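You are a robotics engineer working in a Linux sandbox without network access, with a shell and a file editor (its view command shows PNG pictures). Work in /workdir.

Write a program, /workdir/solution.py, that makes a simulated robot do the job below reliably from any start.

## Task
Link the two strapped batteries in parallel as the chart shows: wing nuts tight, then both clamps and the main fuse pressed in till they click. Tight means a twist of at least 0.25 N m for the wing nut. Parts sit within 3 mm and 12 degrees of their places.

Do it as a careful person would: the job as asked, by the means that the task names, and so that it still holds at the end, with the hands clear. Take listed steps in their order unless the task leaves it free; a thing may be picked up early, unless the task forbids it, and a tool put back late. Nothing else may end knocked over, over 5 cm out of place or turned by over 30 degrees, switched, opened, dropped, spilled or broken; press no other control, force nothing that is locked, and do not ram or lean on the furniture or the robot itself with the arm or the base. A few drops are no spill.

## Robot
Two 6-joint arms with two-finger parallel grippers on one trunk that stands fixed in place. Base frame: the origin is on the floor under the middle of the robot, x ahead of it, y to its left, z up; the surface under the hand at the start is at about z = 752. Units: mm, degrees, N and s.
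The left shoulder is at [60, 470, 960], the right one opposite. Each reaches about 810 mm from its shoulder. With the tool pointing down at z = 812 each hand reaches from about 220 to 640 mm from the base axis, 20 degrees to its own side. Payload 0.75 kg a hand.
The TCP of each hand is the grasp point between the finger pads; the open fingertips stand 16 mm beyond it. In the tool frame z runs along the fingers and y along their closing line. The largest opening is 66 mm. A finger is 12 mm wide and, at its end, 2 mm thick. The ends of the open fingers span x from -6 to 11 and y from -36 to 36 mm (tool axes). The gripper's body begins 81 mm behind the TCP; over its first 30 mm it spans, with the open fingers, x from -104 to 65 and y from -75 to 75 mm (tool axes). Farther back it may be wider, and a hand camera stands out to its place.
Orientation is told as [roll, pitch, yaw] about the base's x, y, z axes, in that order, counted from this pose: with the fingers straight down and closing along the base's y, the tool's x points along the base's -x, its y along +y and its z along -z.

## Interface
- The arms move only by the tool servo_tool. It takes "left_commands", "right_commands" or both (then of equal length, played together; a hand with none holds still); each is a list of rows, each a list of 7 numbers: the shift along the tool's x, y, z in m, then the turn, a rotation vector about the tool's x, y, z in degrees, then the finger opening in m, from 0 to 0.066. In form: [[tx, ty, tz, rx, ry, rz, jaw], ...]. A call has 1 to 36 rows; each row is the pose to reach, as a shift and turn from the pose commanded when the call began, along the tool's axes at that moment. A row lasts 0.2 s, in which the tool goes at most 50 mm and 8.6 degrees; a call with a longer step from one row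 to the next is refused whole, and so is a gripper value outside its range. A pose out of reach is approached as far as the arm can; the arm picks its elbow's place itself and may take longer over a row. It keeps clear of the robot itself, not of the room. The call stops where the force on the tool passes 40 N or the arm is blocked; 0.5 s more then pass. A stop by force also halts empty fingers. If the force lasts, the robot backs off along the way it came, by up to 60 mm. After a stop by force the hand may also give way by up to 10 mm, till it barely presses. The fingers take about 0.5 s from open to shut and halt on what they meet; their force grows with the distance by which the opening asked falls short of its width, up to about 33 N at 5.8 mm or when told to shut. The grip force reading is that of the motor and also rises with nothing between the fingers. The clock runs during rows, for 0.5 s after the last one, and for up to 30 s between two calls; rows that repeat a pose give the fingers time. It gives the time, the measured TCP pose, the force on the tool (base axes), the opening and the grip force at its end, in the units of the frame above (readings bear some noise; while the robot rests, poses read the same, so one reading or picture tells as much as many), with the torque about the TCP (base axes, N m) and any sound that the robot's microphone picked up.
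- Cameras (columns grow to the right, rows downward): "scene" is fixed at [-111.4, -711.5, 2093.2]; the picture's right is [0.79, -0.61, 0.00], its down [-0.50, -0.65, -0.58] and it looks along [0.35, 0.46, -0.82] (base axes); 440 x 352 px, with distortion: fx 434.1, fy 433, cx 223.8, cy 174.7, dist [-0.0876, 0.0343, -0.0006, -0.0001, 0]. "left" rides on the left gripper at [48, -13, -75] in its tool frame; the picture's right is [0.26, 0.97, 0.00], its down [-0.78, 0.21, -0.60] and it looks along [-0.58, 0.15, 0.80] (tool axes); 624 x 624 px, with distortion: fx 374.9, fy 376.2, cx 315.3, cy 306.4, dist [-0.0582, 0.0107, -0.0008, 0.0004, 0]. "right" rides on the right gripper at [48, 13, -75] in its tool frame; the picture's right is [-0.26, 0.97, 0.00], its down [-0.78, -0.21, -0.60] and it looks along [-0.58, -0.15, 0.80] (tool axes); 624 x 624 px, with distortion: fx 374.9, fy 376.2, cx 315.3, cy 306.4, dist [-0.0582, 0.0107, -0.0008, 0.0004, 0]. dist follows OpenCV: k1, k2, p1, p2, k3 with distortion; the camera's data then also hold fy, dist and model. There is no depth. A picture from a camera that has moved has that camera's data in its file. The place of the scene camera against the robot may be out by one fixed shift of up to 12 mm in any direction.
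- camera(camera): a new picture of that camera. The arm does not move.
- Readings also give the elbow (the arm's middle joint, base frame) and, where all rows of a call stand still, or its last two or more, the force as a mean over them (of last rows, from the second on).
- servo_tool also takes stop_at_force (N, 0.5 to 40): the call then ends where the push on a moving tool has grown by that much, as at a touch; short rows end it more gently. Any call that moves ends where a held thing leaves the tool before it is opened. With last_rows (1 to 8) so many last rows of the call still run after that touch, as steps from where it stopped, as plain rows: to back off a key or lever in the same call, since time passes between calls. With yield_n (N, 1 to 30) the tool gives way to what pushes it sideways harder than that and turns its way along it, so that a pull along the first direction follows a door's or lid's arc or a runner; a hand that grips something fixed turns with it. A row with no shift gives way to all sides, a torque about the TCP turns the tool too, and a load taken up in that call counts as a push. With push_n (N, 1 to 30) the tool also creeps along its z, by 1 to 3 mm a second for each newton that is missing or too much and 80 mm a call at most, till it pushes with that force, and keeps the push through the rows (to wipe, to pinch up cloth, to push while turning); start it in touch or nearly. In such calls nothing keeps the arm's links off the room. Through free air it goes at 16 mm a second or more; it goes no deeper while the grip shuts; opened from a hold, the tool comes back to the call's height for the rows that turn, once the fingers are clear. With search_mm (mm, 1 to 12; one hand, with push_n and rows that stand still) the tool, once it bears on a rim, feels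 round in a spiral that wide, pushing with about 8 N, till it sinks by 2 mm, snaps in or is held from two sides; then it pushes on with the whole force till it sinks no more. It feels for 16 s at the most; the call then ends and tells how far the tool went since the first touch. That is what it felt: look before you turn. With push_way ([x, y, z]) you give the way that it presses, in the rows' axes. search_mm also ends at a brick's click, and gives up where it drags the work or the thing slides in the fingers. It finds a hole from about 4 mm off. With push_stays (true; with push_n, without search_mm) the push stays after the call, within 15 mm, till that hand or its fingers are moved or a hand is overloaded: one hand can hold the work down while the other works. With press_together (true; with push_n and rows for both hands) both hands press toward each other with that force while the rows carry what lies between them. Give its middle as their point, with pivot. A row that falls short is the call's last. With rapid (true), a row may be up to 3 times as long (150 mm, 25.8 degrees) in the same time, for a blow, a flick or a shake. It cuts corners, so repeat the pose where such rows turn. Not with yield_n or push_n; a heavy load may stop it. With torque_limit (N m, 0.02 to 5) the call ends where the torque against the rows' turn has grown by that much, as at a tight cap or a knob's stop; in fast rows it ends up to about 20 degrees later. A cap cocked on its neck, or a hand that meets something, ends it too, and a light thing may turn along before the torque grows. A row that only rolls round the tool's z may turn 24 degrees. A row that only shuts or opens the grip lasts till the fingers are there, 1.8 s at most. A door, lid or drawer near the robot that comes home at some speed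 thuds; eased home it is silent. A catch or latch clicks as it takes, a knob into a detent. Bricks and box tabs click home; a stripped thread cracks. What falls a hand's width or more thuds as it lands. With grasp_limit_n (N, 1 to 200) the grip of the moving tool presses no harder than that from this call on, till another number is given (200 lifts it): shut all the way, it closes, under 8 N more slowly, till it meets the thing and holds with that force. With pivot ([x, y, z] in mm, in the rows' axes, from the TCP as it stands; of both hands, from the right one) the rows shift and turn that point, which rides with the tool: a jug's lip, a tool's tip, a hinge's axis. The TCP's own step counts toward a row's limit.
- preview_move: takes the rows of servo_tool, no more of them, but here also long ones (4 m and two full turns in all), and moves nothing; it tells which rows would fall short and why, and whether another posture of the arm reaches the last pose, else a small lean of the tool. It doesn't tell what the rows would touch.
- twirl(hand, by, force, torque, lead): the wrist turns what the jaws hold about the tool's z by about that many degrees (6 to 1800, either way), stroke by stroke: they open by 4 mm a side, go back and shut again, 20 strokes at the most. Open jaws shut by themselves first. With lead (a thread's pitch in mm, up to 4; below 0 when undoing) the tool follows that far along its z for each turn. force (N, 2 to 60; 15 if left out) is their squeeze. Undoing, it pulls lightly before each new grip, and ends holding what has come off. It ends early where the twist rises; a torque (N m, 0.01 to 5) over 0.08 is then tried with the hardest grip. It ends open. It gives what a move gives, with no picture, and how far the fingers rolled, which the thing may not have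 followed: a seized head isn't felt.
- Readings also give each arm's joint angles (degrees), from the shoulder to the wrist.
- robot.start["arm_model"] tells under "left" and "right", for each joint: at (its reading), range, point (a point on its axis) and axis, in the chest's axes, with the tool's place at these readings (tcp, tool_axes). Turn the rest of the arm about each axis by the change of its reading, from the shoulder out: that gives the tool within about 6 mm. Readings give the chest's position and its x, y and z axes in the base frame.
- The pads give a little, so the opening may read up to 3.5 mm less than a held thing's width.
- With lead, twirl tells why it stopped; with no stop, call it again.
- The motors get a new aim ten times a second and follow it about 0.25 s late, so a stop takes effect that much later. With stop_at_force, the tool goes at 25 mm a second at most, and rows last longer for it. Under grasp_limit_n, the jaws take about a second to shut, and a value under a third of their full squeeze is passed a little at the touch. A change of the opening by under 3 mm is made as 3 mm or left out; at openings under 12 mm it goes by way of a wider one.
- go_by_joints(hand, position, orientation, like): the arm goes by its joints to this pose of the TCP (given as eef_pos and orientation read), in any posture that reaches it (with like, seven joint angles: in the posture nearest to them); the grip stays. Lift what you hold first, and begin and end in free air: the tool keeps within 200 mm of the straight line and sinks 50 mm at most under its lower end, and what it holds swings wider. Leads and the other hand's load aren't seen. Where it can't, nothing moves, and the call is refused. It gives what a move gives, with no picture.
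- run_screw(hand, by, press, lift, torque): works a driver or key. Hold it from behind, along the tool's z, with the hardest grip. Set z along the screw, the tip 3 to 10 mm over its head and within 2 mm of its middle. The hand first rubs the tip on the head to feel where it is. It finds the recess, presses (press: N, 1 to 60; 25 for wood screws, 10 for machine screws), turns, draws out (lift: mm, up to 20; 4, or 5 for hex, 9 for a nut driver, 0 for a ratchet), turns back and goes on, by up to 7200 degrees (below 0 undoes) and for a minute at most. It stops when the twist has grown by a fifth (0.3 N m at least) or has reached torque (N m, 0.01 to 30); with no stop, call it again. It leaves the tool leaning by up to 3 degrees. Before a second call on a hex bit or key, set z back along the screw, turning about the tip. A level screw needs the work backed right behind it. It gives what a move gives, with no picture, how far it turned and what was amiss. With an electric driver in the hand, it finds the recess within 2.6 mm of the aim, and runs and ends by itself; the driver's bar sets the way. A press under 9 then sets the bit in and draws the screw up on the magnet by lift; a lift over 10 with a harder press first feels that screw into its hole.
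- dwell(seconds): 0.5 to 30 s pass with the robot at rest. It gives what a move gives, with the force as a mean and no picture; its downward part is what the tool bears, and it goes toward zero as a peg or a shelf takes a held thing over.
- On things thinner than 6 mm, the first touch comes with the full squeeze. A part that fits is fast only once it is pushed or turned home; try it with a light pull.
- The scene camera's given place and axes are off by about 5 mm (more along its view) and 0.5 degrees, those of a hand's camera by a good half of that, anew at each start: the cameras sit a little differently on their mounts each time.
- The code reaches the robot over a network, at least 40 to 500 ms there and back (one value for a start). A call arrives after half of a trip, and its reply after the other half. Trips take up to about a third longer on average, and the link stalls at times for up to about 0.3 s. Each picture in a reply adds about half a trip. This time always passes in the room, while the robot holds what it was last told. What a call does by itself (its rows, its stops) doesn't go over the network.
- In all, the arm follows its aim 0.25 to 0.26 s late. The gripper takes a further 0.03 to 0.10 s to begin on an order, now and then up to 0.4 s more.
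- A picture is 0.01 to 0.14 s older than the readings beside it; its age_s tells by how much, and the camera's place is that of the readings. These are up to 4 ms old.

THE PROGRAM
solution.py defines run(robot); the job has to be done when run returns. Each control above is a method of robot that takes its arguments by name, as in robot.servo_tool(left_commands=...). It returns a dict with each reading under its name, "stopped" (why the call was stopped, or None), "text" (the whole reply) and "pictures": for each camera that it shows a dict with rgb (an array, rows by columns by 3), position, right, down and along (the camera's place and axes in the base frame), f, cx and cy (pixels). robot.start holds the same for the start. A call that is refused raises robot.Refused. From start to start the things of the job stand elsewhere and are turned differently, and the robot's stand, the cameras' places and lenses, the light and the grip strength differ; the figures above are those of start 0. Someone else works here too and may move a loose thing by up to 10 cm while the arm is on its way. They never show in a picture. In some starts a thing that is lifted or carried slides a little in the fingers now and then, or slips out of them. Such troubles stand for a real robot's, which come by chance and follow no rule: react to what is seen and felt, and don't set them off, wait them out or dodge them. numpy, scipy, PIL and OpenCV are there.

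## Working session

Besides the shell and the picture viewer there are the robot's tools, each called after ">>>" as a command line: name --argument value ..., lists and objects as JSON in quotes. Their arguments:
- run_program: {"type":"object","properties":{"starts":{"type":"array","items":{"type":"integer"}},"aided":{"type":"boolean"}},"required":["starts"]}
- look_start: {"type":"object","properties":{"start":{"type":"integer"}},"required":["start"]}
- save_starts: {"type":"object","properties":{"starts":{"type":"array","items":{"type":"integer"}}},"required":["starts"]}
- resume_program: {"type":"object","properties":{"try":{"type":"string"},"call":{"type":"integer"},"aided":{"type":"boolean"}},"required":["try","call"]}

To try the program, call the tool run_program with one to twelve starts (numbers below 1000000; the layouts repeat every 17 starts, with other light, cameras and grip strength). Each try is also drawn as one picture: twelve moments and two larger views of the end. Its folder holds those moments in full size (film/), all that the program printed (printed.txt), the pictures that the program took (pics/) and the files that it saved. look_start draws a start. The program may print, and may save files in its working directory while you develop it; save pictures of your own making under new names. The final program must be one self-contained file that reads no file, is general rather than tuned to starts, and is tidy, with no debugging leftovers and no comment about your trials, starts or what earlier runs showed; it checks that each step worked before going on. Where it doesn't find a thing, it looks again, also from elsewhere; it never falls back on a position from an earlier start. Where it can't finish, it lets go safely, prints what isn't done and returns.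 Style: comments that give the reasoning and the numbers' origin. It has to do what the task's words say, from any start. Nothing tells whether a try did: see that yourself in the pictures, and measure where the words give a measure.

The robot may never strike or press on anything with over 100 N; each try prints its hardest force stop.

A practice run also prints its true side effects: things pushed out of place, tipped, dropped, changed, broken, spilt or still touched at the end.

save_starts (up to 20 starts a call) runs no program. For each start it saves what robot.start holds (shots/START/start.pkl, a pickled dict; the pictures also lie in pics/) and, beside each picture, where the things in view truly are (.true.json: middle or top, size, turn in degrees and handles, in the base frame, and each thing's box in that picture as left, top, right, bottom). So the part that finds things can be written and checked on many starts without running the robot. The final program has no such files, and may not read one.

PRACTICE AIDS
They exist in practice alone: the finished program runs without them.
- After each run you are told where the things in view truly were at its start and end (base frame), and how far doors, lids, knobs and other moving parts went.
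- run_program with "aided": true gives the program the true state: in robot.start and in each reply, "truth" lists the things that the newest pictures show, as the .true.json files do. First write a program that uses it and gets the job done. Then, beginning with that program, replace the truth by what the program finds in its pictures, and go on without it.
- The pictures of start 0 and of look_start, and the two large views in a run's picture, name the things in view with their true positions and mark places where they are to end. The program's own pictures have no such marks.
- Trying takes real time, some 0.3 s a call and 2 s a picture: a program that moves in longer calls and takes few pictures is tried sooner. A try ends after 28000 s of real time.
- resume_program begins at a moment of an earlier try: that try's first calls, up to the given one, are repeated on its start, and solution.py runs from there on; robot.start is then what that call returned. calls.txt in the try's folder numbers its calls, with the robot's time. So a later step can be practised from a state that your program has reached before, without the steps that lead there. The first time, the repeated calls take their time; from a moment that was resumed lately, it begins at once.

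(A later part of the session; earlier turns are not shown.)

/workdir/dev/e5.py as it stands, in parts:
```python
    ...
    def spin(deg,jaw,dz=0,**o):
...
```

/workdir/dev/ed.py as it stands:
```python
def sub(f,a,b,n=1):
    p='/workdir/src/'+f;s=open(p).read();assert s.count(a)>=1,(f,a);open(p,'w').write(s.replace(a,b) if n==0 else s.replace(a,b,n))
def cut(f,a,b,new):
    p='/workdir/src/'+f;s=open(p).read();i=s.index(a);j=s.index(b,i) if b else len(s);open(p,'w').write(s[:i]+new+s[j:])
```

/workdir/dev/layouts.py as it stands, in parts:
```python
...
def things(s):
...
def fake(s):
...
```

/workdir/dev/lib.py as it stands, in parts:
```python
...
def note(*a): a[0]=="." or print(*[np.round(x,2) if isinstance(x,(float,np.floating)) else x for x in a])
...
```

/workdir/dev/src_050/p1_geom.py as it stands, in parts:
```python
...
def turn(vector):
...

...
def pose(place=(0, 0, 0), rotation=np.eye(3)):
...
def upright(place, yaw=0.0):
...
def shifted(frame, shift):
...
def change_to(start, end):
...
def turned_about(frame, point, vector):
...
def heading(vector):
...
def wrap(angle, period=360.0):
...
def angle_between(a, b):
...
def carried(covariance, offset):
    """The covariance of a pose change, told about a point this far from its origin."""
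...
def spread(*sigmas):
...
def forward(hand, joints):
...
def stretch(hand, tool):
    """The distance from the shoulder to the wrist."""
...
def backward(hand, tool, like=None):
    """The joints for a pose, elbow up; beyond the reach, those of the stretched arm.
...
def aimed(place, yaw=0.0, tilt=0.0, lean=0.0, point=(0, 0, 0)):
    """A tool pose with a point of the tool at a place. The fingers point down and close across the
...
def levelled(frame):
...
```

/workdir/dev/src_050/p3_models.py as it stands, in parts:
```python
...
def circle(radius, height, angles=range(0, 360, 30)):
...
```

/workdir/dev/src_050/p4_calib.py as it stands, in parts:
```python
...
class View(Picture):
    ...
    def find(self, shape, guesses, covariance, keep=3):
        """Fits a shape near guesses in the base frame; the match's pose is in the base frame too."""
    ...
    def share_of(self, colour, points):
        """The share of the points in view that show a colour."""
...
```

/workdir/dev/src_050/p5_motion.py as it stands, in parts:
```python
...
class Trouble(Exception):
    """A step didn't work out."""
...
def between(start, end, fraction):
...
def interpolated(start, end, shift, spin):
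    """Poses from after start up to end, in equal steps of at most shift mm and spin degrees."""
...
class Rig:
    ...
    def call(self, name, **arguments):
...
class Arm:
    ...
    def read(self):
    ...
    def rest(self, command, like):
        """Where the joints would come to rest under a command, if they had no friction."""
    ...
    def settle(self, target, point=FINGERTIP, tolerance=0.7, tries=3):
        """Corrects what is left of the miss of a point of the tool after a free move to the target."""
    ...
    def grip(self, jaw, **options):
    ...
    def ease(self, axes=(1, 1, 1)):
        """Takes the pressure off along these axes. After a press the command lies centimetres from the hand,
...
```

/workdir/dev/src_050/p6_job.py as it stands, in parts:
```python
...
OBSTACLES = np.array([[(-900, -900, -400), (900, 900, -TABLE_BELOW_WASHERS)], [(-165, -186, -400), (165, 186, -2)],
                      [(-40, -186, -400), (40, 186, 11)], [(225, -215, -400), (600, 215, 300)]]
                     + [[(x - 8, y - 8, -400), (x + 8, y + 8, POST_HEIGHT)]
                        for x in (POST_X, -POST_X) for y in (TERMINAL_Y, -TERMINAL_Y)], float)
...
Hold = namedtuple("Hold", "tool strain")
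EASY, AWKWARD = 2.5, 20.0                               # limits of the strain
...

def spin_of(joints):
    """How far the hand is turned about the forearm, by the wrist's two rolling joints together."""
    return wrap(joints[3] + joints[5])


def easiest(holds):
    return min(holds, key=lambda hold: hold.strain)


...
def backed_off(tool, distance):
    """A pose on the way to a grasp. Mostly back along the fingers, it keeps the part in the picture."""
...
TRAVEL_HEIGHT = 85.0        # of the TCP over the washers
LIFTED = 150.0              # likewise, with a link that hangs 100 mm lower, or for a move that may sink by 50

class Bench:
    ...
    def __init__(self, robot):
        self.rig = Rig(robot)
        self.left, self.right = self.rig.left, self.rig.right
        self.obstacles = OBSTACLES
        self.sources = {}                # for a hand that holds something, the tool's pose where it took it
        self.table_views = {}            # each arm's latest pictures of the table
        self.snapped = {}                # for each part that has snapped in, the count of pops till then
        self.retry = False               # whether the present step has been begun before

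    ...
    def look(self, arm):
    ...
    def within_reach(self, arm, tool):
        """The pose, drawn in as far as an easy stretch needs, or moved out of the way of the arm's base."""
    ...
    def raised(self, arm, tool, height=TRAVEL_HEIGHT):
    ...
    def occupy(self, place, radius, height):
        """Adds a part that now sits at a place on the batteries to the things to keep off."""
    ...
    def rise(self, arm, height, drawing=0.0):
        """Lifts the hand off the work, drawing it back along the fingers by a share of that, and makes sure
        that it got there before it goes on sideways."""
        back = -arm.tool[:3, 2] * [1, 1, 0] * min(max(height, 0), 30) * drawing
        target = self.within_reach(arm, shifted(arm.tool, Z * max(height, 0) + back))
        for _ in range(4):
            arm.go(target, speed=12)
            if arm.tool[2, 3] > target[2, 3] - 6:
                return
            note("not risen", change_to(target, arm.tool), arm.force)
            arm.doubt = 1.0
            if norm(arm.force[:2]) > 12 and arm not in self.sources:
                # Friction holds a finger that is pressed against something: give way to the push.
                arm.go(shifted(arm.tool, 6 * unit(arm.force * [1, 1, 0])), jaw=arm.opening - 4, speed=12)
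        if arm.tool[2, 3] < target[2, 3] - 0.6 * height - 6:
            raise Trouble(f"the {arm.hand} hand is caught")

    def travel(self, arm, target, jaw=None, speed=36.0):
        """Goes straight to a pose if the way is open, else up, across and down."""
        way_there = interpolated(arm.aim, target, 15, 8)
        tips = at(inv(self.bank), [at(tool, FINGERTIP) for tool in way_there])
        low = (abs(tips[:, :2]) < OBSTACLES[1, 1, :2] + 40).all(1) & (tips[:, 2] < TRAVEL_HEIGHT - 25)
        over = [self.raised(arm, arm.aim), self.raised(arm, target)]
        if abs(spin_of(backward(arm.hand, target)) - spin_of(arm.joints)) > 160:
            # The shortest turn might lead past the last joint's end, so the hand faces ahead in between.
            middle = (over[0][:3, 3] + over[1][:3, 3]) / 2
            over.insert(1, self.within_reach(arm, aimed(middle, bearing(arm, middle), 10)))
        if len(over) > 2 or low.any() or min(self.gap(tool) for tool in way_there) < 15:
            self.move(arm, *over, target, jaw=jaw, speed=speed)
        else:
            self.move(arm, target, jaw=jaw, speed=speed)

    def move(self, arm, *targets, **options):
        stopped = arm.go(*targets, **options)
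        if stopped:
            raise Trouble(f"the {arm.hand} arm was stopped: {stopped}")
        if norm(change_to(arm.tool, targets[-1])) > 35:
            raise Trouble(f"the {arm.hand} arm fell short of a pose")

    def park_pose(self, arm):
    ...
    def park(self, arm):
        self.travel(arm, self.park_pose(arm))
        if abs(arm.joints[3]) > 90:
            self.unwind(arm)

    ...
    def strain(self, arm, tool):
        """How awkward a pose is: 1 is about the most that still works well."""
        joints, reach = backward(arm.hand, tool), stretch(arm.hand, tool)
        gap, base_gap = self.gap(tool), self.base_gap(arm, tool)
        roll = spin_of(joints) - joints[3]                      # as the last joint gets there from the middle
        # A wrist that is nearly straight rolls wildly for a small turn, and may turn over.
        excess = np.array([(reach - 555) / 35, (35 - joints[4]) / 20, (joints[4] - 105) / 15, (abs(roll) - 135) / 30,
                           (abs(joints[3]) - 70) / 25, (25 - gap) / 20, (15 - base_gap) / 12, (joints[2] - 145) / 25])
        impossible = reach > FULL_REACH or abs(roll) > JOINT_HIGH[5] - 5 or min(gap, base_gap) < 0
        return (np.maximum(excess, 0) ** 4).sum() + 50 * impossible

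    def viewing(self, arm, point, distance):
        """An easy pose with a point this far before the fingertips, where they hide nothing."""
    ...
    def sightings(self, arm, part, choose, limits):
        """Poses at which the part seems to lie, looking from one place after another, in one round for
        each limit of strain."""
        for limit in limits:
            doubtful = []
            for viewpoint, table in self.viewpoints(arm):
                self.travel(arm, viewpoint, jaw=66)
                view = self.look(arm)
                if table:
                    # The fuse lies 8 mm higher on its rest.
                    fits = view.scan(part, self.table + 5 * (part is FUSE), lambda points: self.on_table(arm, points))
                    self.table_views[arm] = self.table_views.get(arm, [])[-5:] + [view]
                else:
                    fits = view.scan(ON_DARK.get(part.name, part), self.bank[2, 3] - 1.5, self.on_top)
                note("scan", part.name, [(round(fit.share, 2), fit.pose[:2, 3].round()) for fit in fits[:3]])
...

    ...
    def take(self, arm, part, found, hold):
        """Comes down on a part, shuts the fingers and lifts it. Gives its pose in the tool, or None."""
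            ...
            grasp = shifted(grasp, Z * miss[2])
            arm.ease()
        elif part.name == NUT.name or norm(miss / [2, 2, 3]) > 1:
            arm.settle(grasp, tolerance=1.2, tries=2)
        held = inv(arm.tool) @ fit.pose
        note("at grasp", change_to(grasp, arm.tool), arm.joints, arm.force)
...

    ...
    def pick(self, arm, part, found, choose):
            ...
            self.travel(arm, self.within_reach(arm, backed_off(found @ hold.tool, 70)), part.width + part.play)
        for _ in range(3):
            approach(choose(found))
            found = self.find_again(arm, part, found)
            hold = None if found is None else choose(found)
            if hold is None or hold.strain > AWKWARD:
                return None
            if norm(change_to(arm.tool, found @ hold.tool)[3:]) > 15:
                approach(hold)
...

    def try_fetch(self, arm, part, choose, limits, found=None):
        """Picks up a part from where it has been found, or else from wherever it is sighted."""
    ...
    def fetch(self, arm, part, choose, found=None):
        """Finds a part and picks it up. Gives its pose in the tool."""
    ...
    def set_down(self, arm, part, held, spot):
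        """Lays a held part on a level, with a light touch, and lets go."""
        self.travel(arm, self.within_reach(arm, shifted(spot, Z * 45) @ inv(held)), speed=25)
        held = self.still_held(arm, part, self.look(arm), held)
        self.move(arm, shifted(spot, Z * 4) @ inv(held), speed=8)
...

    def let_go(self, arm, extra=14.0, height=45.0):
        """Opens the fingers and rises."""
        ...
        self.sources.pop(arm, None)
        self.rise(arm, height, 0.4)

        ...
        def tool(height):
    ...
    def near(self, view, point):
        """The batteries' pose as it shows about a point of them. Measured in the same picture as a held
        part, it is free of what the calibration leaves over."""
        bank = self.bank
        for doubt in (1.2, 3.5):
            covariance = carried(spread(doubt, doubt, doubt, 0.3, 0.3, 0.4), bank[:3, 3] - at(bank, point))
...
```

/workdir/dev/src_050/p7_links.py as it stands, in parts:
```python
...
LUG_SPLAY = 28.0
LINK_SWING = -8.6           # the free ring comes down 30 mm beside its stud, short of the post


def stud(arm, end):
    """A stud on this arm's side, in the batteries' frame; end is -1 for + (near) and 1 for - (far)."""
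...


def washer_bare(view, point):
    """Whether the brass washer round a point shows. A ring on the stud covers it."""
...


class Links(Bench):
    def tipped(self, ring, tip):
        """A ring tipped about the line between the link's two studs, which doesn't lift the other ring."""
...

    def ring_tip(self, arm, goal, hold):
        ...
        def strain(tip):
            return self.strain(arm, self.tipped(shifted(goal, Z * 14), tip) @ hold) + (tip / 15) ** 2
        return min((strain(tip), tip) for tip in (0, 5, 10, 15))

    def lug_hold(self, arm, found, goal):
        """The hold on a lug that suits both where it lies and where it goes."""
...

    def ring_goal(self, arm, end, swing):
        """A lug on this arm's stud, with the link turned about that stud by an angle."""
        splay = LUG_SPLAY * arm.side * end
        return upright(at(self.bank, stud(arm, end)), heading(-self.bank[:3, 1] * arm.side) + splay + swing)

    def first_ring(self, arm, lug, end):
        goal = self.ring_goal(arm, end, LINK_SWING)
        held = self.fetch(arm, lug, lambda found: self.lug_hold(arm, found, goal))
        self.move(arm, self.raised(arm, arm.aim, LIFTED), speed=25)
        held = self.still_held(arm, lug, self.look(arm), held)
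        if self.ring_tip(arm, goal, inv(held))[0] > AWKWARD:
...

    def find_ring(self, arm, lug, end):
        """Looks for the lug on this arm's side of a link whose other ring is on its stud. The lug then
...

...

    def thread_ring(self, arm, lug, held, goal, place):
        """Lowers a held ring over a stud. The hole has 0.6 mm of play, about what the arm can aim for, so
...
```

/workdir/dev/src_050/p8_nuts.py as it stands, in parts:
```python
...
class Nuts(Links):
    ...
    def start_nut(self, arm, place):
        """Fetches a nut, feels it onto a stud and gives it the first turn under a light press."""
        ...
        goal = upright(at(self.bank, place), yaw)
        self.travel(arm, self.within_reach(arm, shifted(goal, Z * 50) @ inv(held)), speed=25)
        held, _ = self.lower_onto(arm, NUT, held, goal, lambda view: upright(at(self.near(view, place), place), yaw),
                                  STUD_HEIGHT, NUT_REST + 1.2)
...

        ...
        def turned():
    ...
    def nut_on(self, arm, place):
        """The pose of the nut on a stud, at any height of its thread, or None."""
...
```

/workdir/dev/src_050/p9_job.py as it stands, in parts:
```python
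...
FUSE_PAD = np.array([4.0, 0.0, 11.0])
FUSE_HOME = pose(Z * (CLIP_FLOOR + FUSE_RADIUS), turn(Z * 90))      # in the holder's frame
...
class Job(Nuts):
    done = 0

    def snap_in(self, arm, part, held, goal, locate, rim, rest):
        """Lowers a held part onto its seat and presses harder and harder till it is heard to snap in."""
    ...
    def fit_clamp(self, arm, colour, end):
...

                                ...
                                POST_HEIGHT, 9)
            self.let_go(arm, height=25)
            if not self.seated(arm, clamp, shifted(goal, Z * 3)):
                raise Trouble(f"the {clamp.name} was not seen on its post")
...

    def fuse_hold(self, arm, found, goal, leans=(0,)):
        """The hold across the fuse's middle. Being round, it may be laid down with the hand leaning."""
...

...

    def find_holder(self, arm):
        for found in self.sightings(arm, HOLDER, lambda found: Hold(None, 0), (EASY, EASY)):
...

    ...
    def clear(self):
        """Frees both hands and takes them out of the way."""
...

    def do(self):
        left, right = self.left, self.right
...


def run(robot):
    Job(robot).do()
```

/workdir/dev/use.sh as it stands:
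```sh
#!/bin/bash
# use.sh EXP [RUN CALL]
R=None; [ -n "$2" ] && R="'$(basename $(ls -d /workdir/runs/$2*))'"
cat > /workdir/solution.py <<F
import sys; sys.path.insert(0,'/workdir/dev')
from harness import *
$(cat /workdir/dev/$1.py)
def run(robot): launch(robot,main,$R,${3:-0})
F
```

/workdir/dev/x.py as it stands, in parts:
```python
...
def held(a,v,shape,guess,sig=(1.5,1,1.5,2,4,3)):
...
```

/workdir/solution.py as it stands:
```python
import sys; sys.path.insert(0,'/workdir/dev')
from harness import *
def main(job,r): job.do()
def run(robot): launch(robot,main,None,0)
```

```bash
cd /workdir; sed -n 60,94p src/p4*; cat > dev/e_tmp.py <<'E'
from ed import *
F='p6_job.py'
cut(F,'def spin_of(joints):','def easiest(','''def posture(arm, tool, spin=0.0):
    """The joints for a pose, with the wrist's two rolling joints together as near as may be to a spin."""
    joints = backward(arm.hand, tool)
    joints[5] = spin + wrap(joints[3] + joints[5] - spin) - joints[3]
    return joints


''')
sub(F,'''LIFTED = 150.0 ''','''CARRY_HEIGHT = 58.0         # likewise, with a small part: just over the terminals, it won't bounce far if it slips
LIFTED = 150.0 ''')
sub(F,'''        self.snapped = {} ''','''        self.nearby = {}                 # for each hand, the batteries' pose as it last showed where the hand works
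        self.snapped = {} ''')
cut(F,'''        back = -arm.tool[:3, 2] * [1, 1, 0]''','''            if arm.tool[2, 3] > target[2, 3] - 6:''','''        lift = Z * max(height, 0) - arm.tool[:3, 2] * [1, 1, 0] * np.clip(height, 0, 30) * drawing
        # A stretched arm draws in only once its fingertips are over what stands behind them.
        freed, target = shifted(arm.tool, lift * 14 / max(height, 14)), self.within_reach(arm, shifted(arm.tool, lift))
        for _ in range(4):
            arm.go(*[freed] * (arm.tool[2, 3] < freed[2, 3] - 6), target, speed=12)
''')
cut(F,'    def travel(self','    def move(self','''    def travel(self, arm, target, jaw=None, speed=36.0, height=TRAVEL_HEIGHT):
        """Goes straight to a pose if the way is open, else up, across and down."""
        way_there = interpolated(arm.aim, target, 15, 8)
        tips = at(inv(self.bank), [at(tool, FINGERTIP) for tool in way_there])
        low = (abs(tips[:, :2]) < OBSTACLES[1, 1, :2] + 40).all(1) & (tips[:, 2] < height - 25)
        over = [self.raised(arm, arm.aim, height), self.raised(arm, target, height)]
        start, end = posture(arm, over[0], arm.joints[3] + arm.joints[5]), posture(arm, over[1])
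        if abs((end - start)[[3, 5]].sum()) > 110:
            # The shortest turn might lead past the last joint's end, so the hand turns as the joints would.
            turns = [(share, forward(arm.hand, start + share * (end - start))[:3, :3]) for share in (1 / 3, 2 / 3)]
            over[1:1] = [self.within_reach(arm, pose(between(*over, share)[:3, 3], turned)) for share, turned in turns]
        if len(over) > 2 or low.any() or min(self.gap(tool) for tool in way_there) < 15:
            self.move(arm, *over, target, jaw=jaw, speed=speed)
        else:
            self.move(arm, target, jaw=jaw, speed=speed)

    def carry(self, arm, held, goal):
        """Takes a held part to a pose, slowly and low."""
        self.travel(arm, self.within_reach(arm, goal @ inv(held)), speed=20, height=CARRY_HEIGHT)

''')
sub(F,'''        self.travel(arm, self.park_pose(arm))
        if abs''','''        self.nearby.pop(arm.hand, None)
        self.travel(arm, self.park_pose(arm))
        if abs''')
cut(F,'''        joints, reach = backward(arm.hand, tool), stretch''','''        return (np.maximum(excess''','''        joints, reach = posture(arm, tool), stretch(arm.hand, tool)
        gap, base_gap = self.gap(tool), self.base_gap(arm, tool)
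        # A wrist that is nearly straight rolls wildly for a small turn, and may turn over.
        excess = np.array([(reach - 555) / 35, (35 - joints[4]) / 20, (joints[4] - 105) / 15, (joints[2] - 145) / 25,
                           (abs(joints[3]) - 70) / 25, (abs(joints[5]) - 135) / 30, (25 - gap) / 20, (15 - base_gap) / 12])
        impossible = reach > FULL_REACH or abs(joints[5]) > JOINT_HIGH[5] - 5 or min(gap, base_gap) < 0
''')
sub(F,'''        self.travel(arm, self.within_reach(arm, shifted(spot, Z * 45) @ inv(held)), speed=25)
''','''        self.carry(arm, held, shifted(spot, Z * 30))
''')
sub(F,'''def let_go(self, arm, extra=14.0, height=45.0):''','''def let_go(self, arm, extra=14.0, height=45.0, drawing=0.4):''')
sub(F,'self.rise(arm, height, 0.4)','self.rise(arm, height, drawing)')
sub(F,'''            arm.ease()
        self.let_go(arm)

    def lower_onto''','''            arm.ease()
        self.let_go(arm, drawing=0)

    def lower_onto''')
sub(F,'''        for _ in range(3):
            self.move(arm, tool(rim + 4), speed=6)
            arm.settle(tool(rim + 4), held[:3, 3])
            if norm(change_to(arm.tool, tool(rim + 4))[:2]) > 7:
                break
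            for options in ({}, {"search_mm": 5}):
''','''        for _ in range(4):
            self.move(arm, tool(rim + 4), speed=6)
            arm.settle(tool(rim + 4), held[:3, 3])
            over_seat = norm(change_to(arm.tool, tool(rim + 4))[:2]) < 7        # a cable may pull the soft arm aside
            for options in ({}, {"search_mm": 5}) if over_seat else ():
''')
cut(F,'''        bank = self.bank
        for doubt in (1.2, 3.5):''',None,'''        bank = self.nearby.get(view.hand, self.bank)
        for doubt in (1.2, 3.5):
            covariance = carried(spread(doubt, doubt, doubt, 0.3, 0.3, 0.4), bank[:3, 3] - at(bank, point))
            fit = view.find(BATTERIES, [self.bank, pose(at(bank, point) - self.bank[:3, :3] @ point, self.bank[:3, :3])],
                            covariance)
            note("near" if fit.share < 0.5 or norm(at(fit.pose, point) - at(self.bank, point)) > 2.5 else ".", round(fit.share, 2), int(fit.count), at(fit.pose, point) - at(self.bank, point))
            if fit.share > 0.45 and fit.count > 12:
                bank = self.nearby[view.hand] = fit.pose
                break
        return bank
''')
E
cd dev; python e_tmp.py; grep -n "spin_of" ../src/*
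```

```text
            frame, slope = self._slope(model, state)
            total = known + slope.T @ weight @ slope
            miss = change_to(frame, match.pose)
            step = np.linalg.solve(total, slope.T @ weight @ miss + known @ (self.state - state))
            state, miss = state + step, miss - slope @ step
        surprise = miss @ weight @ miss + (state - self.state) @ known @ (state - self.state)
        if surprise < 36:
            self.state, self.covariance = state, inv(total)
        return surprise < 36


class View(Picture):
    """A hand camera's picture, placed in the base frame by the calibration."""

    def __init__(self, data, calibration, hand, joints, opening):
        super().__init__(data)
        self.calibration, self.hand = calibration, hand
        self.read = camera_pose(data) @ inv(calibration.given_mounts[hand])
        self.joints = backward(hand, self.read, joints)
        self.fingers = finger_shape(opening)
        self._place()

    def _camera(self, state=None):
        return (self.calibration.true_tool(self.hand, self.read, self.joints, state)
                @ self.calibration.mount(self.hand, state))

    def _place(self):
        self.tool = self.calibration.true_tool(self.hand, self.read, self.joints)
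        self.camera = self._camera()
        self.screens[:1] = [(self.fingers, inv(self.calibration.mount(self.hand)), 1.0)]

    def _finger_model(self, state):
        return inv(self.calibration.mount(self.hand, state))

    def finger_guesses(self):
```

```bash
cd /workdir; cat > dev/e_tmp.py <<'E'
from ed import *
sub('p6_job.py','self.carry(arm, held, shifted(spot, Z * 30))','self.carry(arm, held, shifted(spot, Z * 38))')
F='p7_links.py'
cut(F,'LINK_SWING =','def stud','''LINK_SWING = 8.6            # the free ring comes down 30 mm beside its stud, short of the post


''')
cut(F,'def washer_bare','class Links','')
sub(F,'''            return self.strain(arm, self.tipped(shifted(goal, Z * 14), tip) @ hold) + (tip / 15) ** 2
''','''            tool = self.tipped(shifted(goal, Z * 14), tip) @ hold
            return self.strain(arm, tool) + (tip / 15) ** 2 + max(12 - self.gap(tool), 0) ** 2 / 25
''')
cut(F,'    def ring_goal','        self.move(arm, self.raised(arm, arm.aim, LIFTED)','''    def ring_goal(self, arm, end, swing):
        """A lug on this arm's stud, with the link swung about that stud toward the posts by an angle."""
        yaw = heading(-self.bank[:3, 1] * arm.side) + (LUG_SPLAY - swing) * arm.side * end
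        return upright(at(self.bank, stud(arm, end)), yaw)

    def first_ring(self, arm, lug, end, found=None):
        """Brings the link, and puts the ring by which it is carried on this arm's stud."""
        goal = self.ring_goal(arm, end, LINK_SWING)
        held = self.fetch(arm, lug, lambda found: self.lug_hold(arm, found, goal), found)
''')
cut(F,'    def find_ring','    def thread_ring','''    def free_lug(self, arm, end, swing):
        """The lug on this arm's side of a link that is swung about the other stud toward the posts."""
        pivot = at(self.bank, stud(arm, end) * [1, -1, 1])
        return turned_about(self.ring_goal(arm, end, 0), pivot, Z * swing * arm.side * end)

    def find_free_lug(self, arm, lug, end):
        """Looks along the circle that the free ring can lie on. Gives the lug's pose, or None."""
        hold = self.lug_hold(arm, self.free_lug(arm, end, LINK_SWING), self.ring_goal(arm, end, 0)).tool
        best = None
        for swing in (LINK_SWING / 2, 20, -8):
            self.travel(arm, self.within_reach(arm, backed_off(self.free_lug(arm, end, swing) @ hold, 75)), 66)
            view = self.look(arm)
            # A cable that was bent on the way shortens the link and turns the lug; or that lies on the stud.
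            for bend, height in ((0, 0), (0, 4), (12, 0), (24, 0), (0, STUD_HEIGHT)):
                bent = upright(X * bend + Z * height, bend * arm.side * end)
                guesses = [self.free_lug(arm, end, swing + more) @ bent for more in range(-10, 11, 2)]
                fit = view.find(lug.shape, guesses, spread(3, 3, 2, 3, 3, 5), 2)
                if fit.count > 30 and (best is None or fit.share ** 2 * fit.count > best.share ** 2 * best.count):
                    best = fit
                if best is not None and best.share > 0.65:
                    break
            note("second", swing, best and (best.share, best.count, change_to(self.ring_goal(arm, end, 0), best.pose)))
            if best is not None and best.share > 0.5:
                break
        return levelled(best.pose) if best is not None and best.share > 0.42 else None

    def other_ring(self, arm, lug, end):
        """Puts the free ring of a link on this arm's stud. False if it can't be got at."""
        goal = self.ring_goal(arm, end, 0)
        for _ in range(3):
            found = self.find_free_lug(arm, lug, end)
            hold = None if found is None else self.lug_hold(arm, found, goal)
            if hold is None or hold.strain > AWKWARD:
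                break
            if norm((found[:3, 3] - goal[:3, 3]) / [4, 4, 7]) < 1:         # it has dropped on by itself
                return True
            self.travel(arm, self.within_reach(arm, backed_off(found @ hold.tool, 60)), lug.width + lug.play)
            held = self.take(arm, lug, found, hold.tool)
            if held is not None:
                self.thread_ring(arm, lug, held, goal, stud(arm, end))
                return True
        self.park(arm)
        return False

    def ring_on(self, arm, lug, end):
        """The pose of the lug whose ring is on this arm's stud, or None. It then hides the brass washer."""
        place = stud(arm, end)
        self.travel(arm, self.viewing(arm, at(self.bank, place), 55), 66)
        view = self.look(arm)
        target = at(self.near(view, place), place)
        guesses = [pose(target + Z * height, self.ring_goal(arm, end, swing)[:3, :3])
                   for height in (0, 4) for swing in range(-24, 33, 8)]
        fit = view.find(lug.shape, guesses, spread(1.5, 1.5, 2, 4, 4, 5))
        bare = view.share_of(YELLOW, target + circle(8, 0, range(0, 360, 10)))
        note("ring on", fit.share, fit.count, fit.pose[:3, 3] - target, bare)
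        self.park(arm)
        on = bare < 0.35 and fit.share > 0.3 and norm((fit.pose[:3, 3] - target) / [5, 5, 9]) < 1
        return levelled(fit.pose) if on else None

    def fit_link(self, first, second, colour, end):
        lug = LUGS[colour]
        on = [arm for arm in (first, second) if self.retry and self.ring_on(arm, lug, end) is not None]
        if len(on) == 2:
            return
        if on == [second]:
            first, second = second, first
        elif not on:
            self.first_ring(first, lug, end)
        if not self.other_ring(second, lug, end):
            # The free end has swung out of reach: the link is laid anew.
            self.first_ring(first, lug, end, self.ring_on(first, lug, end))
            self.other_ring(second, lug, end)
        # Lifting the second ring may lever the first one off, so both are looked at.
        if any(self.ring_on(arm, lug, end) is None for arm in (second, first)):
            raise Trouble(f"a {lug.name} is not on its stud")

''')
cut(F,'''        view = self.look(arm)
        fit = view.find(lug.shape, [pose(target + Z * height''',None,'')

F='p8_nuts.py'
sub(F,'''        self.travel(arm, self.within_reach(arm, shifted(goal, Z * 50) @ inv(held)), speed=25)
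''','''        self.carry(arm, held, shifted(goal, Z * 30))
''')

F='p9_job.py'
sub(F,'''    done = 0

''','''    fuse_spot = None

''')
sub(F,'self.let_go(arm, height=25)\n            if not self.seated','self.let_go(arm, height=25, drawing=0)                  # the sleeve stands behind one finger\n            if not self.seated')
cut(F,'    def fuse_hold','    def find_holder','''    def fuse_hold(self, arm, found, goal, leans):
        """The hold across the fuse's middle. Being round, it may be taken and laid down with the hand leaning."""
        def hold(yaw, tilt, aside):
            tool = aimed(0 * Z, yaw, tilt, aside, FUSE_PAD)
            laid = self.fuse_goal(arm, inv(tool), goal, leans, found)[0]
            return Hold(tool, self.strain(arm, found @ tool) + laid + (tilt / 80) ** 2 + (aside / 12) ** 2)
        best = min(((yaw, tilt, 0) for yaw in (0, 180) for tilt in range(0, 31, 5)), key=lambda one: hold(*one).strain)
        return easiest(hold(yaw, best[1], aside) for yaw in (0, 180) for aside in (0, -8, 8))

    def fuse_goal(self, arm, held, goal, leans, start):
        """The turn of the fuse, end for end and about its axis, at which the arm lays it most easily,
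        with the strain then."""
        def strain(turned):
            tool = shifted(turned, Z * 15) @ inv(held)
            return (self.strain(arm, tool) + (tool[2, 1] / 1.05) ** 2
                    + (angle_between(start[:3, 0], turned[:3, 0]) / 240) ** 2)
        options = [goal @ pose(0 * Z, turn(Z * end) @ turn(X * lean)) for end in (0, 180) for lean in leans]
        return min(((strain(turned), turned) for turned in options), key=lambda one: one[0])

    def pass_fuse(self):
        """The fuse lies out of the right arm's reach, so the left one lays it on the flat of a battery.
        This is done early: once the black clamp is on, its cable may arch over the fuse's rest."""
        arm, leans = self.left, (-8, 0, 8)
        spot = self.bank @ upright((-92, -48 * np.sign(self.bank[1, 3]), FUSE_RADIUS - 2), 90)
        held = self.fetch(arm, FUSE, lambda found: self.fuse_hold(arm, found, spot, leans))
        self.set_down(arm, FUSE, held, self.fuse_goal(arm, held, spot, leans, arm.tool @ held)[1])
        self.park(arm)
        self.fuse_spot = spot

''')
E
cd dev; python e_tmp.py; sed -n '/def fit_fuse/,/def clear/p' ../src/p9*
```

```text
    def fit_fuse(self):
        arm, leans = self.right, range(-40, 41, 5)
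        holder = self.find_holder(arm)

        def choose(found):
            return self.fuse_hold(arm, found, holder @ FUSE_HOME, leans)
        found = self.left_at(arm, FUSE, holder @ FUSE_HOME, (0,))
        if found is not None and self.clicked(FUSE) and found[2, 3] < (holder @ FUSE_HOME)[2, 3] + 4.5:
            return self.park(arm)
        held = self.try_fetch(arm, FUSE, choose, (AWKWARD,), found) if self.retry else None
        if held is None:
            self.park(arm)
            held = self.pick(arm, FUSE, self.pass_fuse(), choose)
        if held is None:
            raise Trouble("the fuse was not picked up from the battery")
        seat = inv(holder) @ self.fuse_goal(arm, held, holder @ FUSE_HOME, leans)
        note("seat", turn_of(seat[:3, :3] @ FUSE_HOME[:3, :3].T))

        def locate(view):
            fit = view.find(HOLDER.shape, [holder], spread(2.5, 2.5, 2.5, 0.5, 0.5, 1.5))
            note("holder", fit.share, fit.count, change_to(holder, fit.pose))
            return (fit.pose if fit.share > 0.4 else holder) @ seat
        self.travel(arm, self.within_reach(arm, shifted(holder @ seat, Z * 50) @ inv(held)), speed=25)
        goal = self.snap_in(arm, FUSE, held, holder @ seat, locate, 13, 9)
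        self.let_go(arm, 7, 30)
        if not self.seated(arm, FUSE, goal):
            raise Trouble("the fuse was not seen in its clips")
        self.park(arm)

    def clear(self):
```

```bash
cd /workdir; cat > dev/e_tmp.py <<'E'
from ed import *
F='p9_job.py'
cut(F,'''        held = self.fetch(arm, FUSE, lambda found: self.fuse_hold(arm, found, spot, leans))''','    def find_holder','''        held = self.try_fetch(arm, FUSE, lambda found: self.fuse_hold(arm, found, spot, leans), (AWKWARD, AWKWARD))
        if held is not None:
            self.set_down(arm, FUSE, held, self.fuse_goal(arm, held, spot, leans, arm.tool @ held)[1])
            self.fuse_spot = spot
        self.park(arm)

''')
cut(F,'''        held = self.try_fetch(arm, FUSE, choose, (AWKWARD,), found) if''','''        note("seat",''','''        held = self.try_fetch(arm, FUSE, choose, (AWKWARD,), self.fuse_spot if found is None else found)
        if held is None:
            self.park(arm)
            self.pass_fuse()
            held = self.fetch(arm, FUSE, choose, self.fuse_spot)
        seat = inv(holder) @ self.fuse_goal(arm, held, holder @ FUSE_HOME, leans, arm.tool @ held)[1]
''')
sub(F,'''        self.travel(arm, self.within_reach(arm, shifted(holder @ seat, Z * 50) @ inv(held)), speed=25)
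''','''        self.carry(arm, held, shifted(holder @ seat, Z * 45))
''')
cut(F,'    def do(self):','def run(robot)','''    def steps(self):
        left, right = self.left, self.right
        return [("finding the batteries", self.calibrate),
                ("the red link", self.fit_link, right, left, RED, -1),
                ("the black link", self.fit_link, left, right, DARK, 1),
                ("the nut on the right - stud", self.fit_nut, right, 1),
                ("the nut on the right + stud", self.fit_nut, right, -1),
                ("the nut on the left - stud", self.fit_nut, left, 1),
                ("the nut on the left + stud", self.fit_nut, left, -1),
                ("the red clamp", self.fit_clamp, right, RED, -1),
                ("laying out the fuse", self.pass_fuse),
                ("the black clamp", self.fit_clamp, left, DARK, 1),
                ("the fuse", self.fit_fuse)]

    def attempt(self, name, step, *arguments):
        """Does a step, beginning again from what it finds if something goes wrong. Tells whether it is done."""
        for attempt in range(5):
            self.retry = attempt > 0
            try:
                note("==", name)
                step(*arguments)
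                return True
            except Trouble as trouble:
                print(f"Trouble with {name}: {trouble}.")
                self.clear()
        return False


''')
cut(F,'def run(robot)',None,'''def run(robot):
    job = Job(robot)
    undone = [step[0] for step in dropwhile(lambda step: job.attempt(*step), job.steps())]
    print("Not done: " + "; ".join(undone) + "." if undone else "All done.")
''')
E
cd dev; python e_tmp.py; sed -n 1,25p ../src/p1*; cat lib.py
```

```text
from collections import namedtuple
from copy import copy
from itertools import chain

import cv2
import numpy as np
from scipy.optimize import least_squares, minimize
from scipy.spatial import ConvexHull
from scipy.spatial.transform import Rotation

# ------------------------------------------------------------------ poses
# A pose is a 4 x 4 matrix (mm). A small change of one is six numbers: a shift (mm) and a turn
# about its own origin (a rotation vector in degrees), both along the outer frame's axes.

X, Y, Z = np.eye(3)
HANDS = ("left", "right")
SIDE = {"left": 1.0, "right": -1.0}
DOWN = np.diag([-1.0, 1.0, -1.0])       # the tool's axes at orientation [0, 0, 0]
inv = np.linalg.inv
norm = np.linalg.norm


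def unit(v):
    return v / np.maximum(norm(v, axis=-1, keepdims=True), 1e-9)

import sys,pickle,glob,json,os
sys.path.insert(0,'/workdir/dev')
for _f in sorted(glob.glob('/workdir/src/p[0-9]*.py'),key=lambda f:int(os.path.basename(f)[1:].split('_')[0])): exec(compile(open(_f).read(),_f,'exec'))
from mont import mont
np.set_printoptions(linewidth=200,suppress=True,precision=2)
CAM=dict(f=374.9,fy=376.2,cx=315.3,cy=306.4,dist=[-0.0582,0.0107,-0.0008,0.0004,0])
def mkpic(bgr): return Picture({**CAM,'rgb':bgr[...,::-1]})
def draw(pic,items,centre=None,half=80,scale=3,gamma=.75):
    im=(255*(pic.rgb[...,::-1]/255.)**gamma).astype(np.uint8)
    if centre is None: c=np.array([312,312]);half=312
    else: c=np.round(centre).astype(int)
    o=c-half;M=np.array([[scale,0,-o[0]*scale],[0,scale,-o[1]*scale]],float);n=int(2*half*scale)
    im=cv2.warpAffine(im,M,(n,n),flags=cv2.INTER_CUBIC if scale>1 else cv2.INTER_AREA)
    for sh,fr in items:
        _,_,px,nm,kd=pic.outline(sh,fr)
        if not len(px): continue
        off,w=pic.edges(px,nm,kd,2)
        for p,a,b in zip(px,off,w): cv2.circle(im,tuple(np.round((p-o)*scale*16).astype(int)),16 if scale>1.5 else 8,(0,255,0) if abs(a)<1 and b>.2 else (255,0,255),-1,cv2.LINE_AA,4)
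    return cv2.rotate(im,cv2.ROTATE_180)
def fit_geometry(build,g0,views,prior,reaches=(8,5,3,2,2),gs=None,verbose=True):
    """views: list of [pic, frame(shape->cam)]; prior: per-view 6 sigmas; fits dict g and frames"""
    keys=list(g0);g=np.array([g0[k] for k in keys],float);G0=g.copy();F0=[v[1].copy() for v in views];n=len(g)
    gs=np.array([(gs or {}).get(k,5.) for k in keys])
    for reach in reaches:
        sh=build(dict(zip(keys,g)));alt=[]
        for k in range(n):
            for e in(1e-3,-1e-3):
                s2=build(dict(zip(keys,g+e*np.eye(n)[k])))
                if len(s2.samples(np.ones(3)*99)[0])==len(sh.samples(np.ones(3)*99)[0]): break
            alt.append((s2,e))
        rows=[]
        for pic,fr in views:
            idx,P,px,nm,kd=pic.outline(sh,fr)
            if len(idx)==0: rows.append((np.zeros((0,n)),np.zeros((0,6)),np.zeros(0),np.zeros(0)));continue
            off,w=pic.edges(px,nm,kd,reach);eye=inv(fr)[:3,3]
            Jg=np.array([((pic.pixels(at(fr,s2.samples(eye)[0][idx]))-px)*nm).sum(1)/e for s2,e in alt]).T.reshape(len(idx),n);Jg[abs(Jg)>50]=0
            Jv=np.array([((pic.pixels(at(nudged(fr,1e-3*d),P))-px)*nm).sum(1)/1e-3 for d in np.eye(6)]).T
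            rows.append((Jg,Jv,off,w))
        dx=np.zeros(n+6*len(views))
        for it in range(6):
            H=np.zeros((len(dx),)*2);b=np.zeros(len(dx));H[:n,:n]=np.diag(gs**-2.);b[:n]=(G0-g)/gs**2;rs=[]
            for i,(Jg,Jv,off,w) in enumerate(rows):
                ix=np.r_[:n,n+6*i:n+6*i+6];J=np.c_[Jg,Jv];r=off-J@dx[ix];ww=w/(1+(r/(reach/4 if it else reach))**2)/.7**2;rs+=list(r[w>.3])
                H[np.ix_(ix,ix)]+=J.T@(J*ww[:,None]);b[ix]+=J.T@(ww*off)
                W=prior(i,views[i][1]) if callable(prior) else np.diag(np.array(prior,float)**-2)
                H[np.ix_(ix[n:],ix[n:])]+=W;b[ix[n:]]+=W@change_to(views[i][1],F0[i])
            dx=np.linalg.solve(H,b)
        g+=dx[:n]
        for i,v in enumerate(views): v[1]=nudged(v[1],dx[n+6*i:n+6*i+6])
    sd=np.sqrt(np.diag(inv(H)))[:n]
    if verbose: print('med|r|',np.median(np.abs(rs)).round(2),' '.join(f'{k}={a:.2f}({s:.2f})' for k,a,s in zip(keys,g,sd)))
    return dict(zip(keys,g))
def loadlog(run):
    """list of dict(k,hand,bgr,read,data,tool,mount)"""
    from base0 import rpy
    L=pickle.load(open(run+'/log.pkl','rb'));V=[]
    for k,(n,a,r) in enumerate(L):
        if 'left_eef_pos' in r: last=r
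        for h in HANDS:
            if h in r.get('pictures',{}):
                c=r['pictures'][h];tool=pose(last[h+'_eef_pos'],rpy(*last[h+'_orientation']))
                cam=pose(c['position'],Rotation.from_matrix(np.array([c['right'],c['down'],c['along']]).T).as_matrix())
                V.append(dict(k=k,hand=h,file=f'{run}/im_{k:03d}_{h}.png',read=last,data=c,tool=tool,cam=cam,mount=inv(tool)@cam,jaw=last[h+'_gripper_width'],truth=r.get('truth')))
    return V
def note(*a): a[0]=="." or print(*[np.round(x,2) if isinstance(x,(float,np.floating)) else x for x in a])
np.set_printoptions(legacy='1.25')
Job=[globals()[n] for n in('Job','Nuts','Links','Bench') if n in globals()][0]
def truth_a(arm,p):
    r=arm.rig.robot
    try:
        t=min(r.things('wing nut'),key=lambda t:norm(np.array(t['centre'])-p[:3,3]));return round((bearing(arm,p[:3,3])-t['yaw'])%180),t['centre'][2],t['tilt']
    except Exception: return None
```

```bash
cd /workdir; sed -i 's/^from itertools import chain$/from itertools import chain, dropwhile/' src/p1*; cat > dev/all.py <<'E'
def main(job,r):
    undone=[step[0] for step in dropwhile(lambda step: job.attempt(*step), job.steps())]
    print("Not done: " + "; ".join(undone) + "." if undone else "All done.")
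E
cat > dev/drop.py <<'E'
import random
WHICH='link nut clamp fuse'
def main(job,r):
    rnd=random.Random(int(r.start['left_eef_pos'][0]*1000));orig=Rig.play;st={'budget':None,'name':''}
    def where():
        r.camera(camera='scene');b=job.bank[:3,3]
        return [(*[int(v) for v in np.array(t['centre'])-[b[0],b[1],0]],t.get('yaw'),t.get('tilt')) for t in r.truth if st['name'] in t['name'] and 'rest' not in t['name'] and 'holder' not in t['name']]
    def play(self,paths,free=True,**options):
        arm,rows=next(iter(paths.items()))
        if st['budget'] is not None and arm in job.sources and free and not options and arm.opening>5:
            k=st['budget']
            if len(rows)<=k: st['budget']-=len(rows)
            else:
                st['budget']=None
                orig(self,{arm:rows[:k]+[row._replace(jaw=arm.opening+12) for row in rows[k:k+2]]})
                arm.grip(0);self.call('dwell',seconds=2)
                print('DROP',st['name'],'at',(rows[k].aim[:3,3]-job.bank[:3,3]*[1,1,0]).round().tolist(),'->',where())
                return 'held thing left the tool (injected)'
        return orig(self,paths,free,**options)
    Rig.play=play
    def quick_nut(arm,end):
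        place=stud(arm,end)
        if (job.nut_on(arm,place)[0] if job.retry else None) is None: job.start_nut(arm,place)
        if job.nut_on(arm,place)[0] is None: raise Trouble('nut not on')
        job.occupy(place,WING_TIP,NUT_REST+WING_TOP);job.park(arm)
    fails=0
    for name,step,*a in job.steps():
        kind=next((k for k in ('link','nut','clamp','fuse') if k in name),None)
        st['name']={'link':name.split()[1]+' ring','nut':'wing nut','clamp':name.split()[1]+' push','fuse':'main fuse',None:''}[kind]
        st['budget']=rnd.randrange({'link':42,'nut':32}.get(kind,38)) if kind and kind in WHICH and (kind!='nut' or a[1]>0 or rnd.random()<.5) else None
        n=r.n;ok=job.attempt(name,quick_nut if kind=='nut' else step,*a)
        print('RESULT',name,'ok' if ok else 'FAILED '+str(where()),r.n-n,'' if st['budget'] is None else 'nodrop')
        if not ok and kind is None: return
E
python - <<'E'
import re
p='/workdir/src/p9_job.py';s=open(p).read()
print(s[s.index('def fit_fuse'):s.index('def steps')])
E
cd dev; cat t14.py | head -30
```

```text
def fit_fuse(self):
        arm, leans = self.right, range(-40, 41, 5)
        holder = self.find_holder(arm)

        def choose(found):
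            return self.fuse_hold(arm, found, holder @ FUSE_HOME, leans)
        found = self.left_at(arm, FUSE, holder @ FUSE_HOME, (0,))
        if found is not None and self.clicked(FUSE) and found[2, 3] < (holder @ FUSE_HOME)[2, 3] + 4.5:
            return self.park(arm)
        held = self.try_fetch(arm, FUSE, choose, (AWKWARD,), self.fuse_spot if found is None else found)
        if held is None:
            self.park(arm)
            self.pass_fuse()
            held = self.fetch(arm, FUSE, choose, self.fuse_spot)
        seat = inv(holder) @ self.fuse_goal(arm, held, holder @ FUSE_HOME, leans, arm.tool @ held)[1]
        note("seat", turn_of(seat[:3, :3] @ FUSE_HOME[:3, :3].T))

        def locate(view):
            fit = view.find(HOLDER.shape, [holder], spread(2.5, 2.5, 2.5, 0.5, 0.5, 1.5))
            note("holder", fit.share, fit.count, change_to(holder, fit.pose))
            return (fit.pose if fit.share > 0.4 else holder) @ seat
        self.carry(arm, held, shifted(holder @ seat, Z * 45))
        goal = self.snap_in(arm, FUSE, held, holder @ seat, locate, 13, 9)
        self.let_go(arm, 7, 30)
        if not self.seated(arm, FUSE, goal):
            raise Trouble("the fuse was not seen in its clips")
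        self.park(arm)

    def clear(self):
        """Frees both hands and takes them out of the way."""
        for arm in (self.left, self.right):
            for free in (self.put_back, self.park, self.unwind):
                try:
                    if arm in self.sources or norm(change_to(arm.tool, self.park_pose(arm))) > 40:
                        free(arm)
                except Trouble as trouble:
                    print(f"The {arm.hand} hand is not clear yet: {trouble}.")

    
from harness import *
from layouts import things,fake
for s in range(17):
    j=fake(s);T=things(s);out=[]
    for name,arm,end in(('red ring lug',j.right,-1),('black ring lug',j.left,1)):
        goal=j.ring_goal(arm,end,LINK_SWING)
        for t in T:
            if t['name']==name:
                c=np.array(t['centre']);f=upright(np.r_[c[:2],j.table+.6]-20.5*way(t['yaw']),t['yaw'])
                h=j.lug_hold(arm,f,goal)
                if h.strain<1e9: out.append('%s %.2f tilt %d'%(name[:3],h.strain,angle_between(h.tool[:3,2],-Z)))
    for t in T:
        if t['name']=='wing nut':
            c=np.array(t['centre']);arm=j.left if c[1]>j.bank[1,3] else j.right
            f=upright(np.r_[c[:2],j.table],t['yaw'])
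            out.append('N %.1f/%.1f/%.1f'%(j.nut_hold(arm,f,stud(arm,1)).strain,j.nut_hold(arm,f,stud(arm,-1)).strain,j.any_hold(arm,f).strain))
    print(s,' | '.join(out))
j=fake(0)
for yaw in range(0,360,30):
    f=upright((400,-300,j.table),yaw)@FALLEN
    h=j.fallen_hold(j.right,f)
    print(yaw,round(h.strain,2),h.tool[:3,2],'world z',(f@h.tool)[:3,2],(f@h.tool)[:3,3]-f[:3,3])
print(rested(FALLEN_NUT,upright((400,-300,740),40)@FALLEN)-upright((400,-300,740),40)@FALLEN)
```

```bash
cd /workdir/dev; python t14.py | head -17 | cut -c1-60; cat > t26.py <<'E'
from harness import *
from layouts import things,fake
for s in range(17):
    j=fake(s);T=things(s)
    for t in T:
        if t['name']=='main fuse':
            t0=time.time()
            f=upright(np.array(t['centre'],float),t['yaw']);spot=j.bank @ upright((-92, -48 * np.sign(j.bank[1, 3]), FUSE_RADIUS - 2), 90)
            h=j.fuse_hold(j.left,f,spot,(-8,0,8));w=f@h.tool
            hol=upright(np.r_[j.bank[:2,3]+[205,-317],762],0)
            h2=j.fuse_hold(j.right,spot,hol@FUSE_HOME,range(-40,41,5));w2=spot@h2.tool
            g=j.fuse_goal(j.right,inv(h2.tool),hol@FUSE_HOME,range(-40,41,5),spot)[1]@h2.tool
            print(s,'L %.2f'%h.strain,w[:3,2],round(heading(-w[:3,0])),'gap %.0f'%j.gap(w),'R %.2f'%h2.strain,w2[:3,2],round(heading(-w2[:3,0])),g[:3,2],round(heading(-g[:3,0])),'%.1fs'%(time.time()-t0))
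E
python t26.py; cd ..; dev/use.sh drop
```

```text
0 red 0.01 tilt 6 | bla 0.11 tilt 26 | N 8.2/0.1/0.0 | N 0.2
1 red 0.01 tilt 2 | bla 1.00 tilt 39 | N 0.2/0.1/0.0 | N 0.2
2 red 0.06 tilt 2 | bla 2.94 tilt 43 | N 0.1/0.0/0.0 | N 0.1
3 red 0.02 tilt 6 | bla 2.41 tilt 51 | N 0.1/0.0/0.0 | N 0.1
4 red 0.01 tilt 10 | bla 1.10 tilt 47 | N 1.9/0.0/0.0 | N 0.
5 red 0.02 tilt 10 | bla 0.18 tilt 22 | N 0.2/0.0/0.0 | N 0.
6 red 0.04 tilt 18 | bla 0.13 tilt 26 | N 0.2/0.0/0.0 | N 0.
7 red 0.02 tilt 10 | bla 1.07 tilt 12 | N 2.5/0.0/0.0 | N 0.
8 red 0.05 tilt 18 | bla 0.13 tilt 30 | N 21.5/0.0/0.0 | N 0
9 red 0.05 tilt 14 | bla 0.33 tilt 23 | N 0.1/0.0/0.0 | N 0.
10 red 0.03 tilt 14 | bla 0.19 tilt 30 | N 0.3/0.1/0.0 | N 8
11 red 0.02 tilt 6 | bla 1.68 tilt 50 | N 0.1/0.0/0.0 | N 0.
12 red 0.01 tilt 6 | bla 1.15 tilt 39 | N 0.2/0.0/0.0 | N 0.
13 red 0.03 tilt 14 | bla 0.52 tilt 42 | N 0.2/0.0/0.0 | N 0
14 red 0.03 tilt 14 | bla 0.26 tilt 30 | N 0.3/0.1/0.0 | N 0
15 red 0.04 tilt 18 | bla 1.92 tilt 39 | N 2.0/0.0/0.0 | N 1
16 red 0.03 tilt 10 | bla 0.21 tilt 30 | N 0.6/0.0/0.0 | N 0
0 L 0.13 [ 0.  0. -1.] -3 gap 80 R 0.05 [-0.    0.17 -0.98] 90 [ 0.17  0.17 -0.97] 92 0.3s
1 L 0.20 [ 0.26  0.   -0.97] 1 gap 72 R 0.13 [ 0.    0.17 -0.98] 89 [ 0.34  0.17 -0.93] 93 0.3s
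2 L 0.17 [ 0.26 -0.02 -0.97] -5 gap 72 R 0.05 [-0.    0.09 -1.  ] 92 [ 0.17  0.09 -0.98] 91 0.3s
3 L 0.23 [ 0.26  0.02 -0.97] 4 gap 72 R 0.09 [ 0.    0.17 -0.98] 90 [ 0.25  0.17 -0.95] 93 0.3s
4 L 0.21 [ 0.26  0.01 -0.97] 3 gap 72 R 0.37 [ 0.01  0.42 -0.91] 89 [ 0.45  0.42 -0.78] 103 0.3s
5 L 0.14 [ 0.09 -0.   -1.  ] -2 gap 78 R 0.06 [ 0.01  0.26 -0.97] 88 [ 0.17  0.26 -0.95] 93 0.3s
6 L 0.15 [ 0.  0. -1.] 11 gap 80 R 0.06 [ 0.    0.26 -0.97] 90 [ 0.17  0.26 -0.95] 93 0.3s
7 L 0.15 [ 0.  0. -1.] 3 gap 80 R 0.05 [-0.    0.17 -0.98] 91 [ 0.17  0.17 -0.97] 92 0.3s
8 L 0.13 [ 0.09 -0.01 -1.  ] -6 gap 78 R 0.29 [-0.    0.5  -0.87] 90 [ 0.3   0.5  -0.81] 101 0.3s
9 L 0.16 [ 0.  0. -1.] 4 gap 80 R 0.05 [ 0.    0.17 -0.98] 89 [ 0.17  0.17 -0.97] 92 0.3s
10 L 0.09 [ 0.  0. -1.] 15 gap 30 R 0.21 [ 0.02  0.42 -0.91] 88 [ 0.31  0.42 -0.85] 99 0.3s
11 L 0.23 [ 0.26  0.   -0.97] 1 gap 72 R 0.07 [ 0.    0.09 -1.  ] 89 [ 0.26  0.09 -0.96] 91 0.3s
12 L 1.50 [-0.16 -0.15 -0.98] -176 gap 17 R 0.13 [ 0.    0.17 -0.98] 89 [ 0.34  0.17 -0.93] 93 0.3s
13 L 0.22 [ 0.26  0.02 -0.97] 5 gap 72 R 0.13 [ 0.    0.17 -0.98] 89 [ 0.34  0.17 -0.93] 93 0.3s
15 L 0.11 [ 0.22 -0.13 -0.97] -31 gap 72 R 0.52 [ 0.    0.5  -0.87] 90 [ 0.56  0.5  -0.66] 110 0.3s
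16 L 0.08 [ 0.  0. -1.] -152 gap 80 R 0.04 [-0.    0.26 -0.97] 91 [ 0.    0.26 -0.97] 90 0.3s
```

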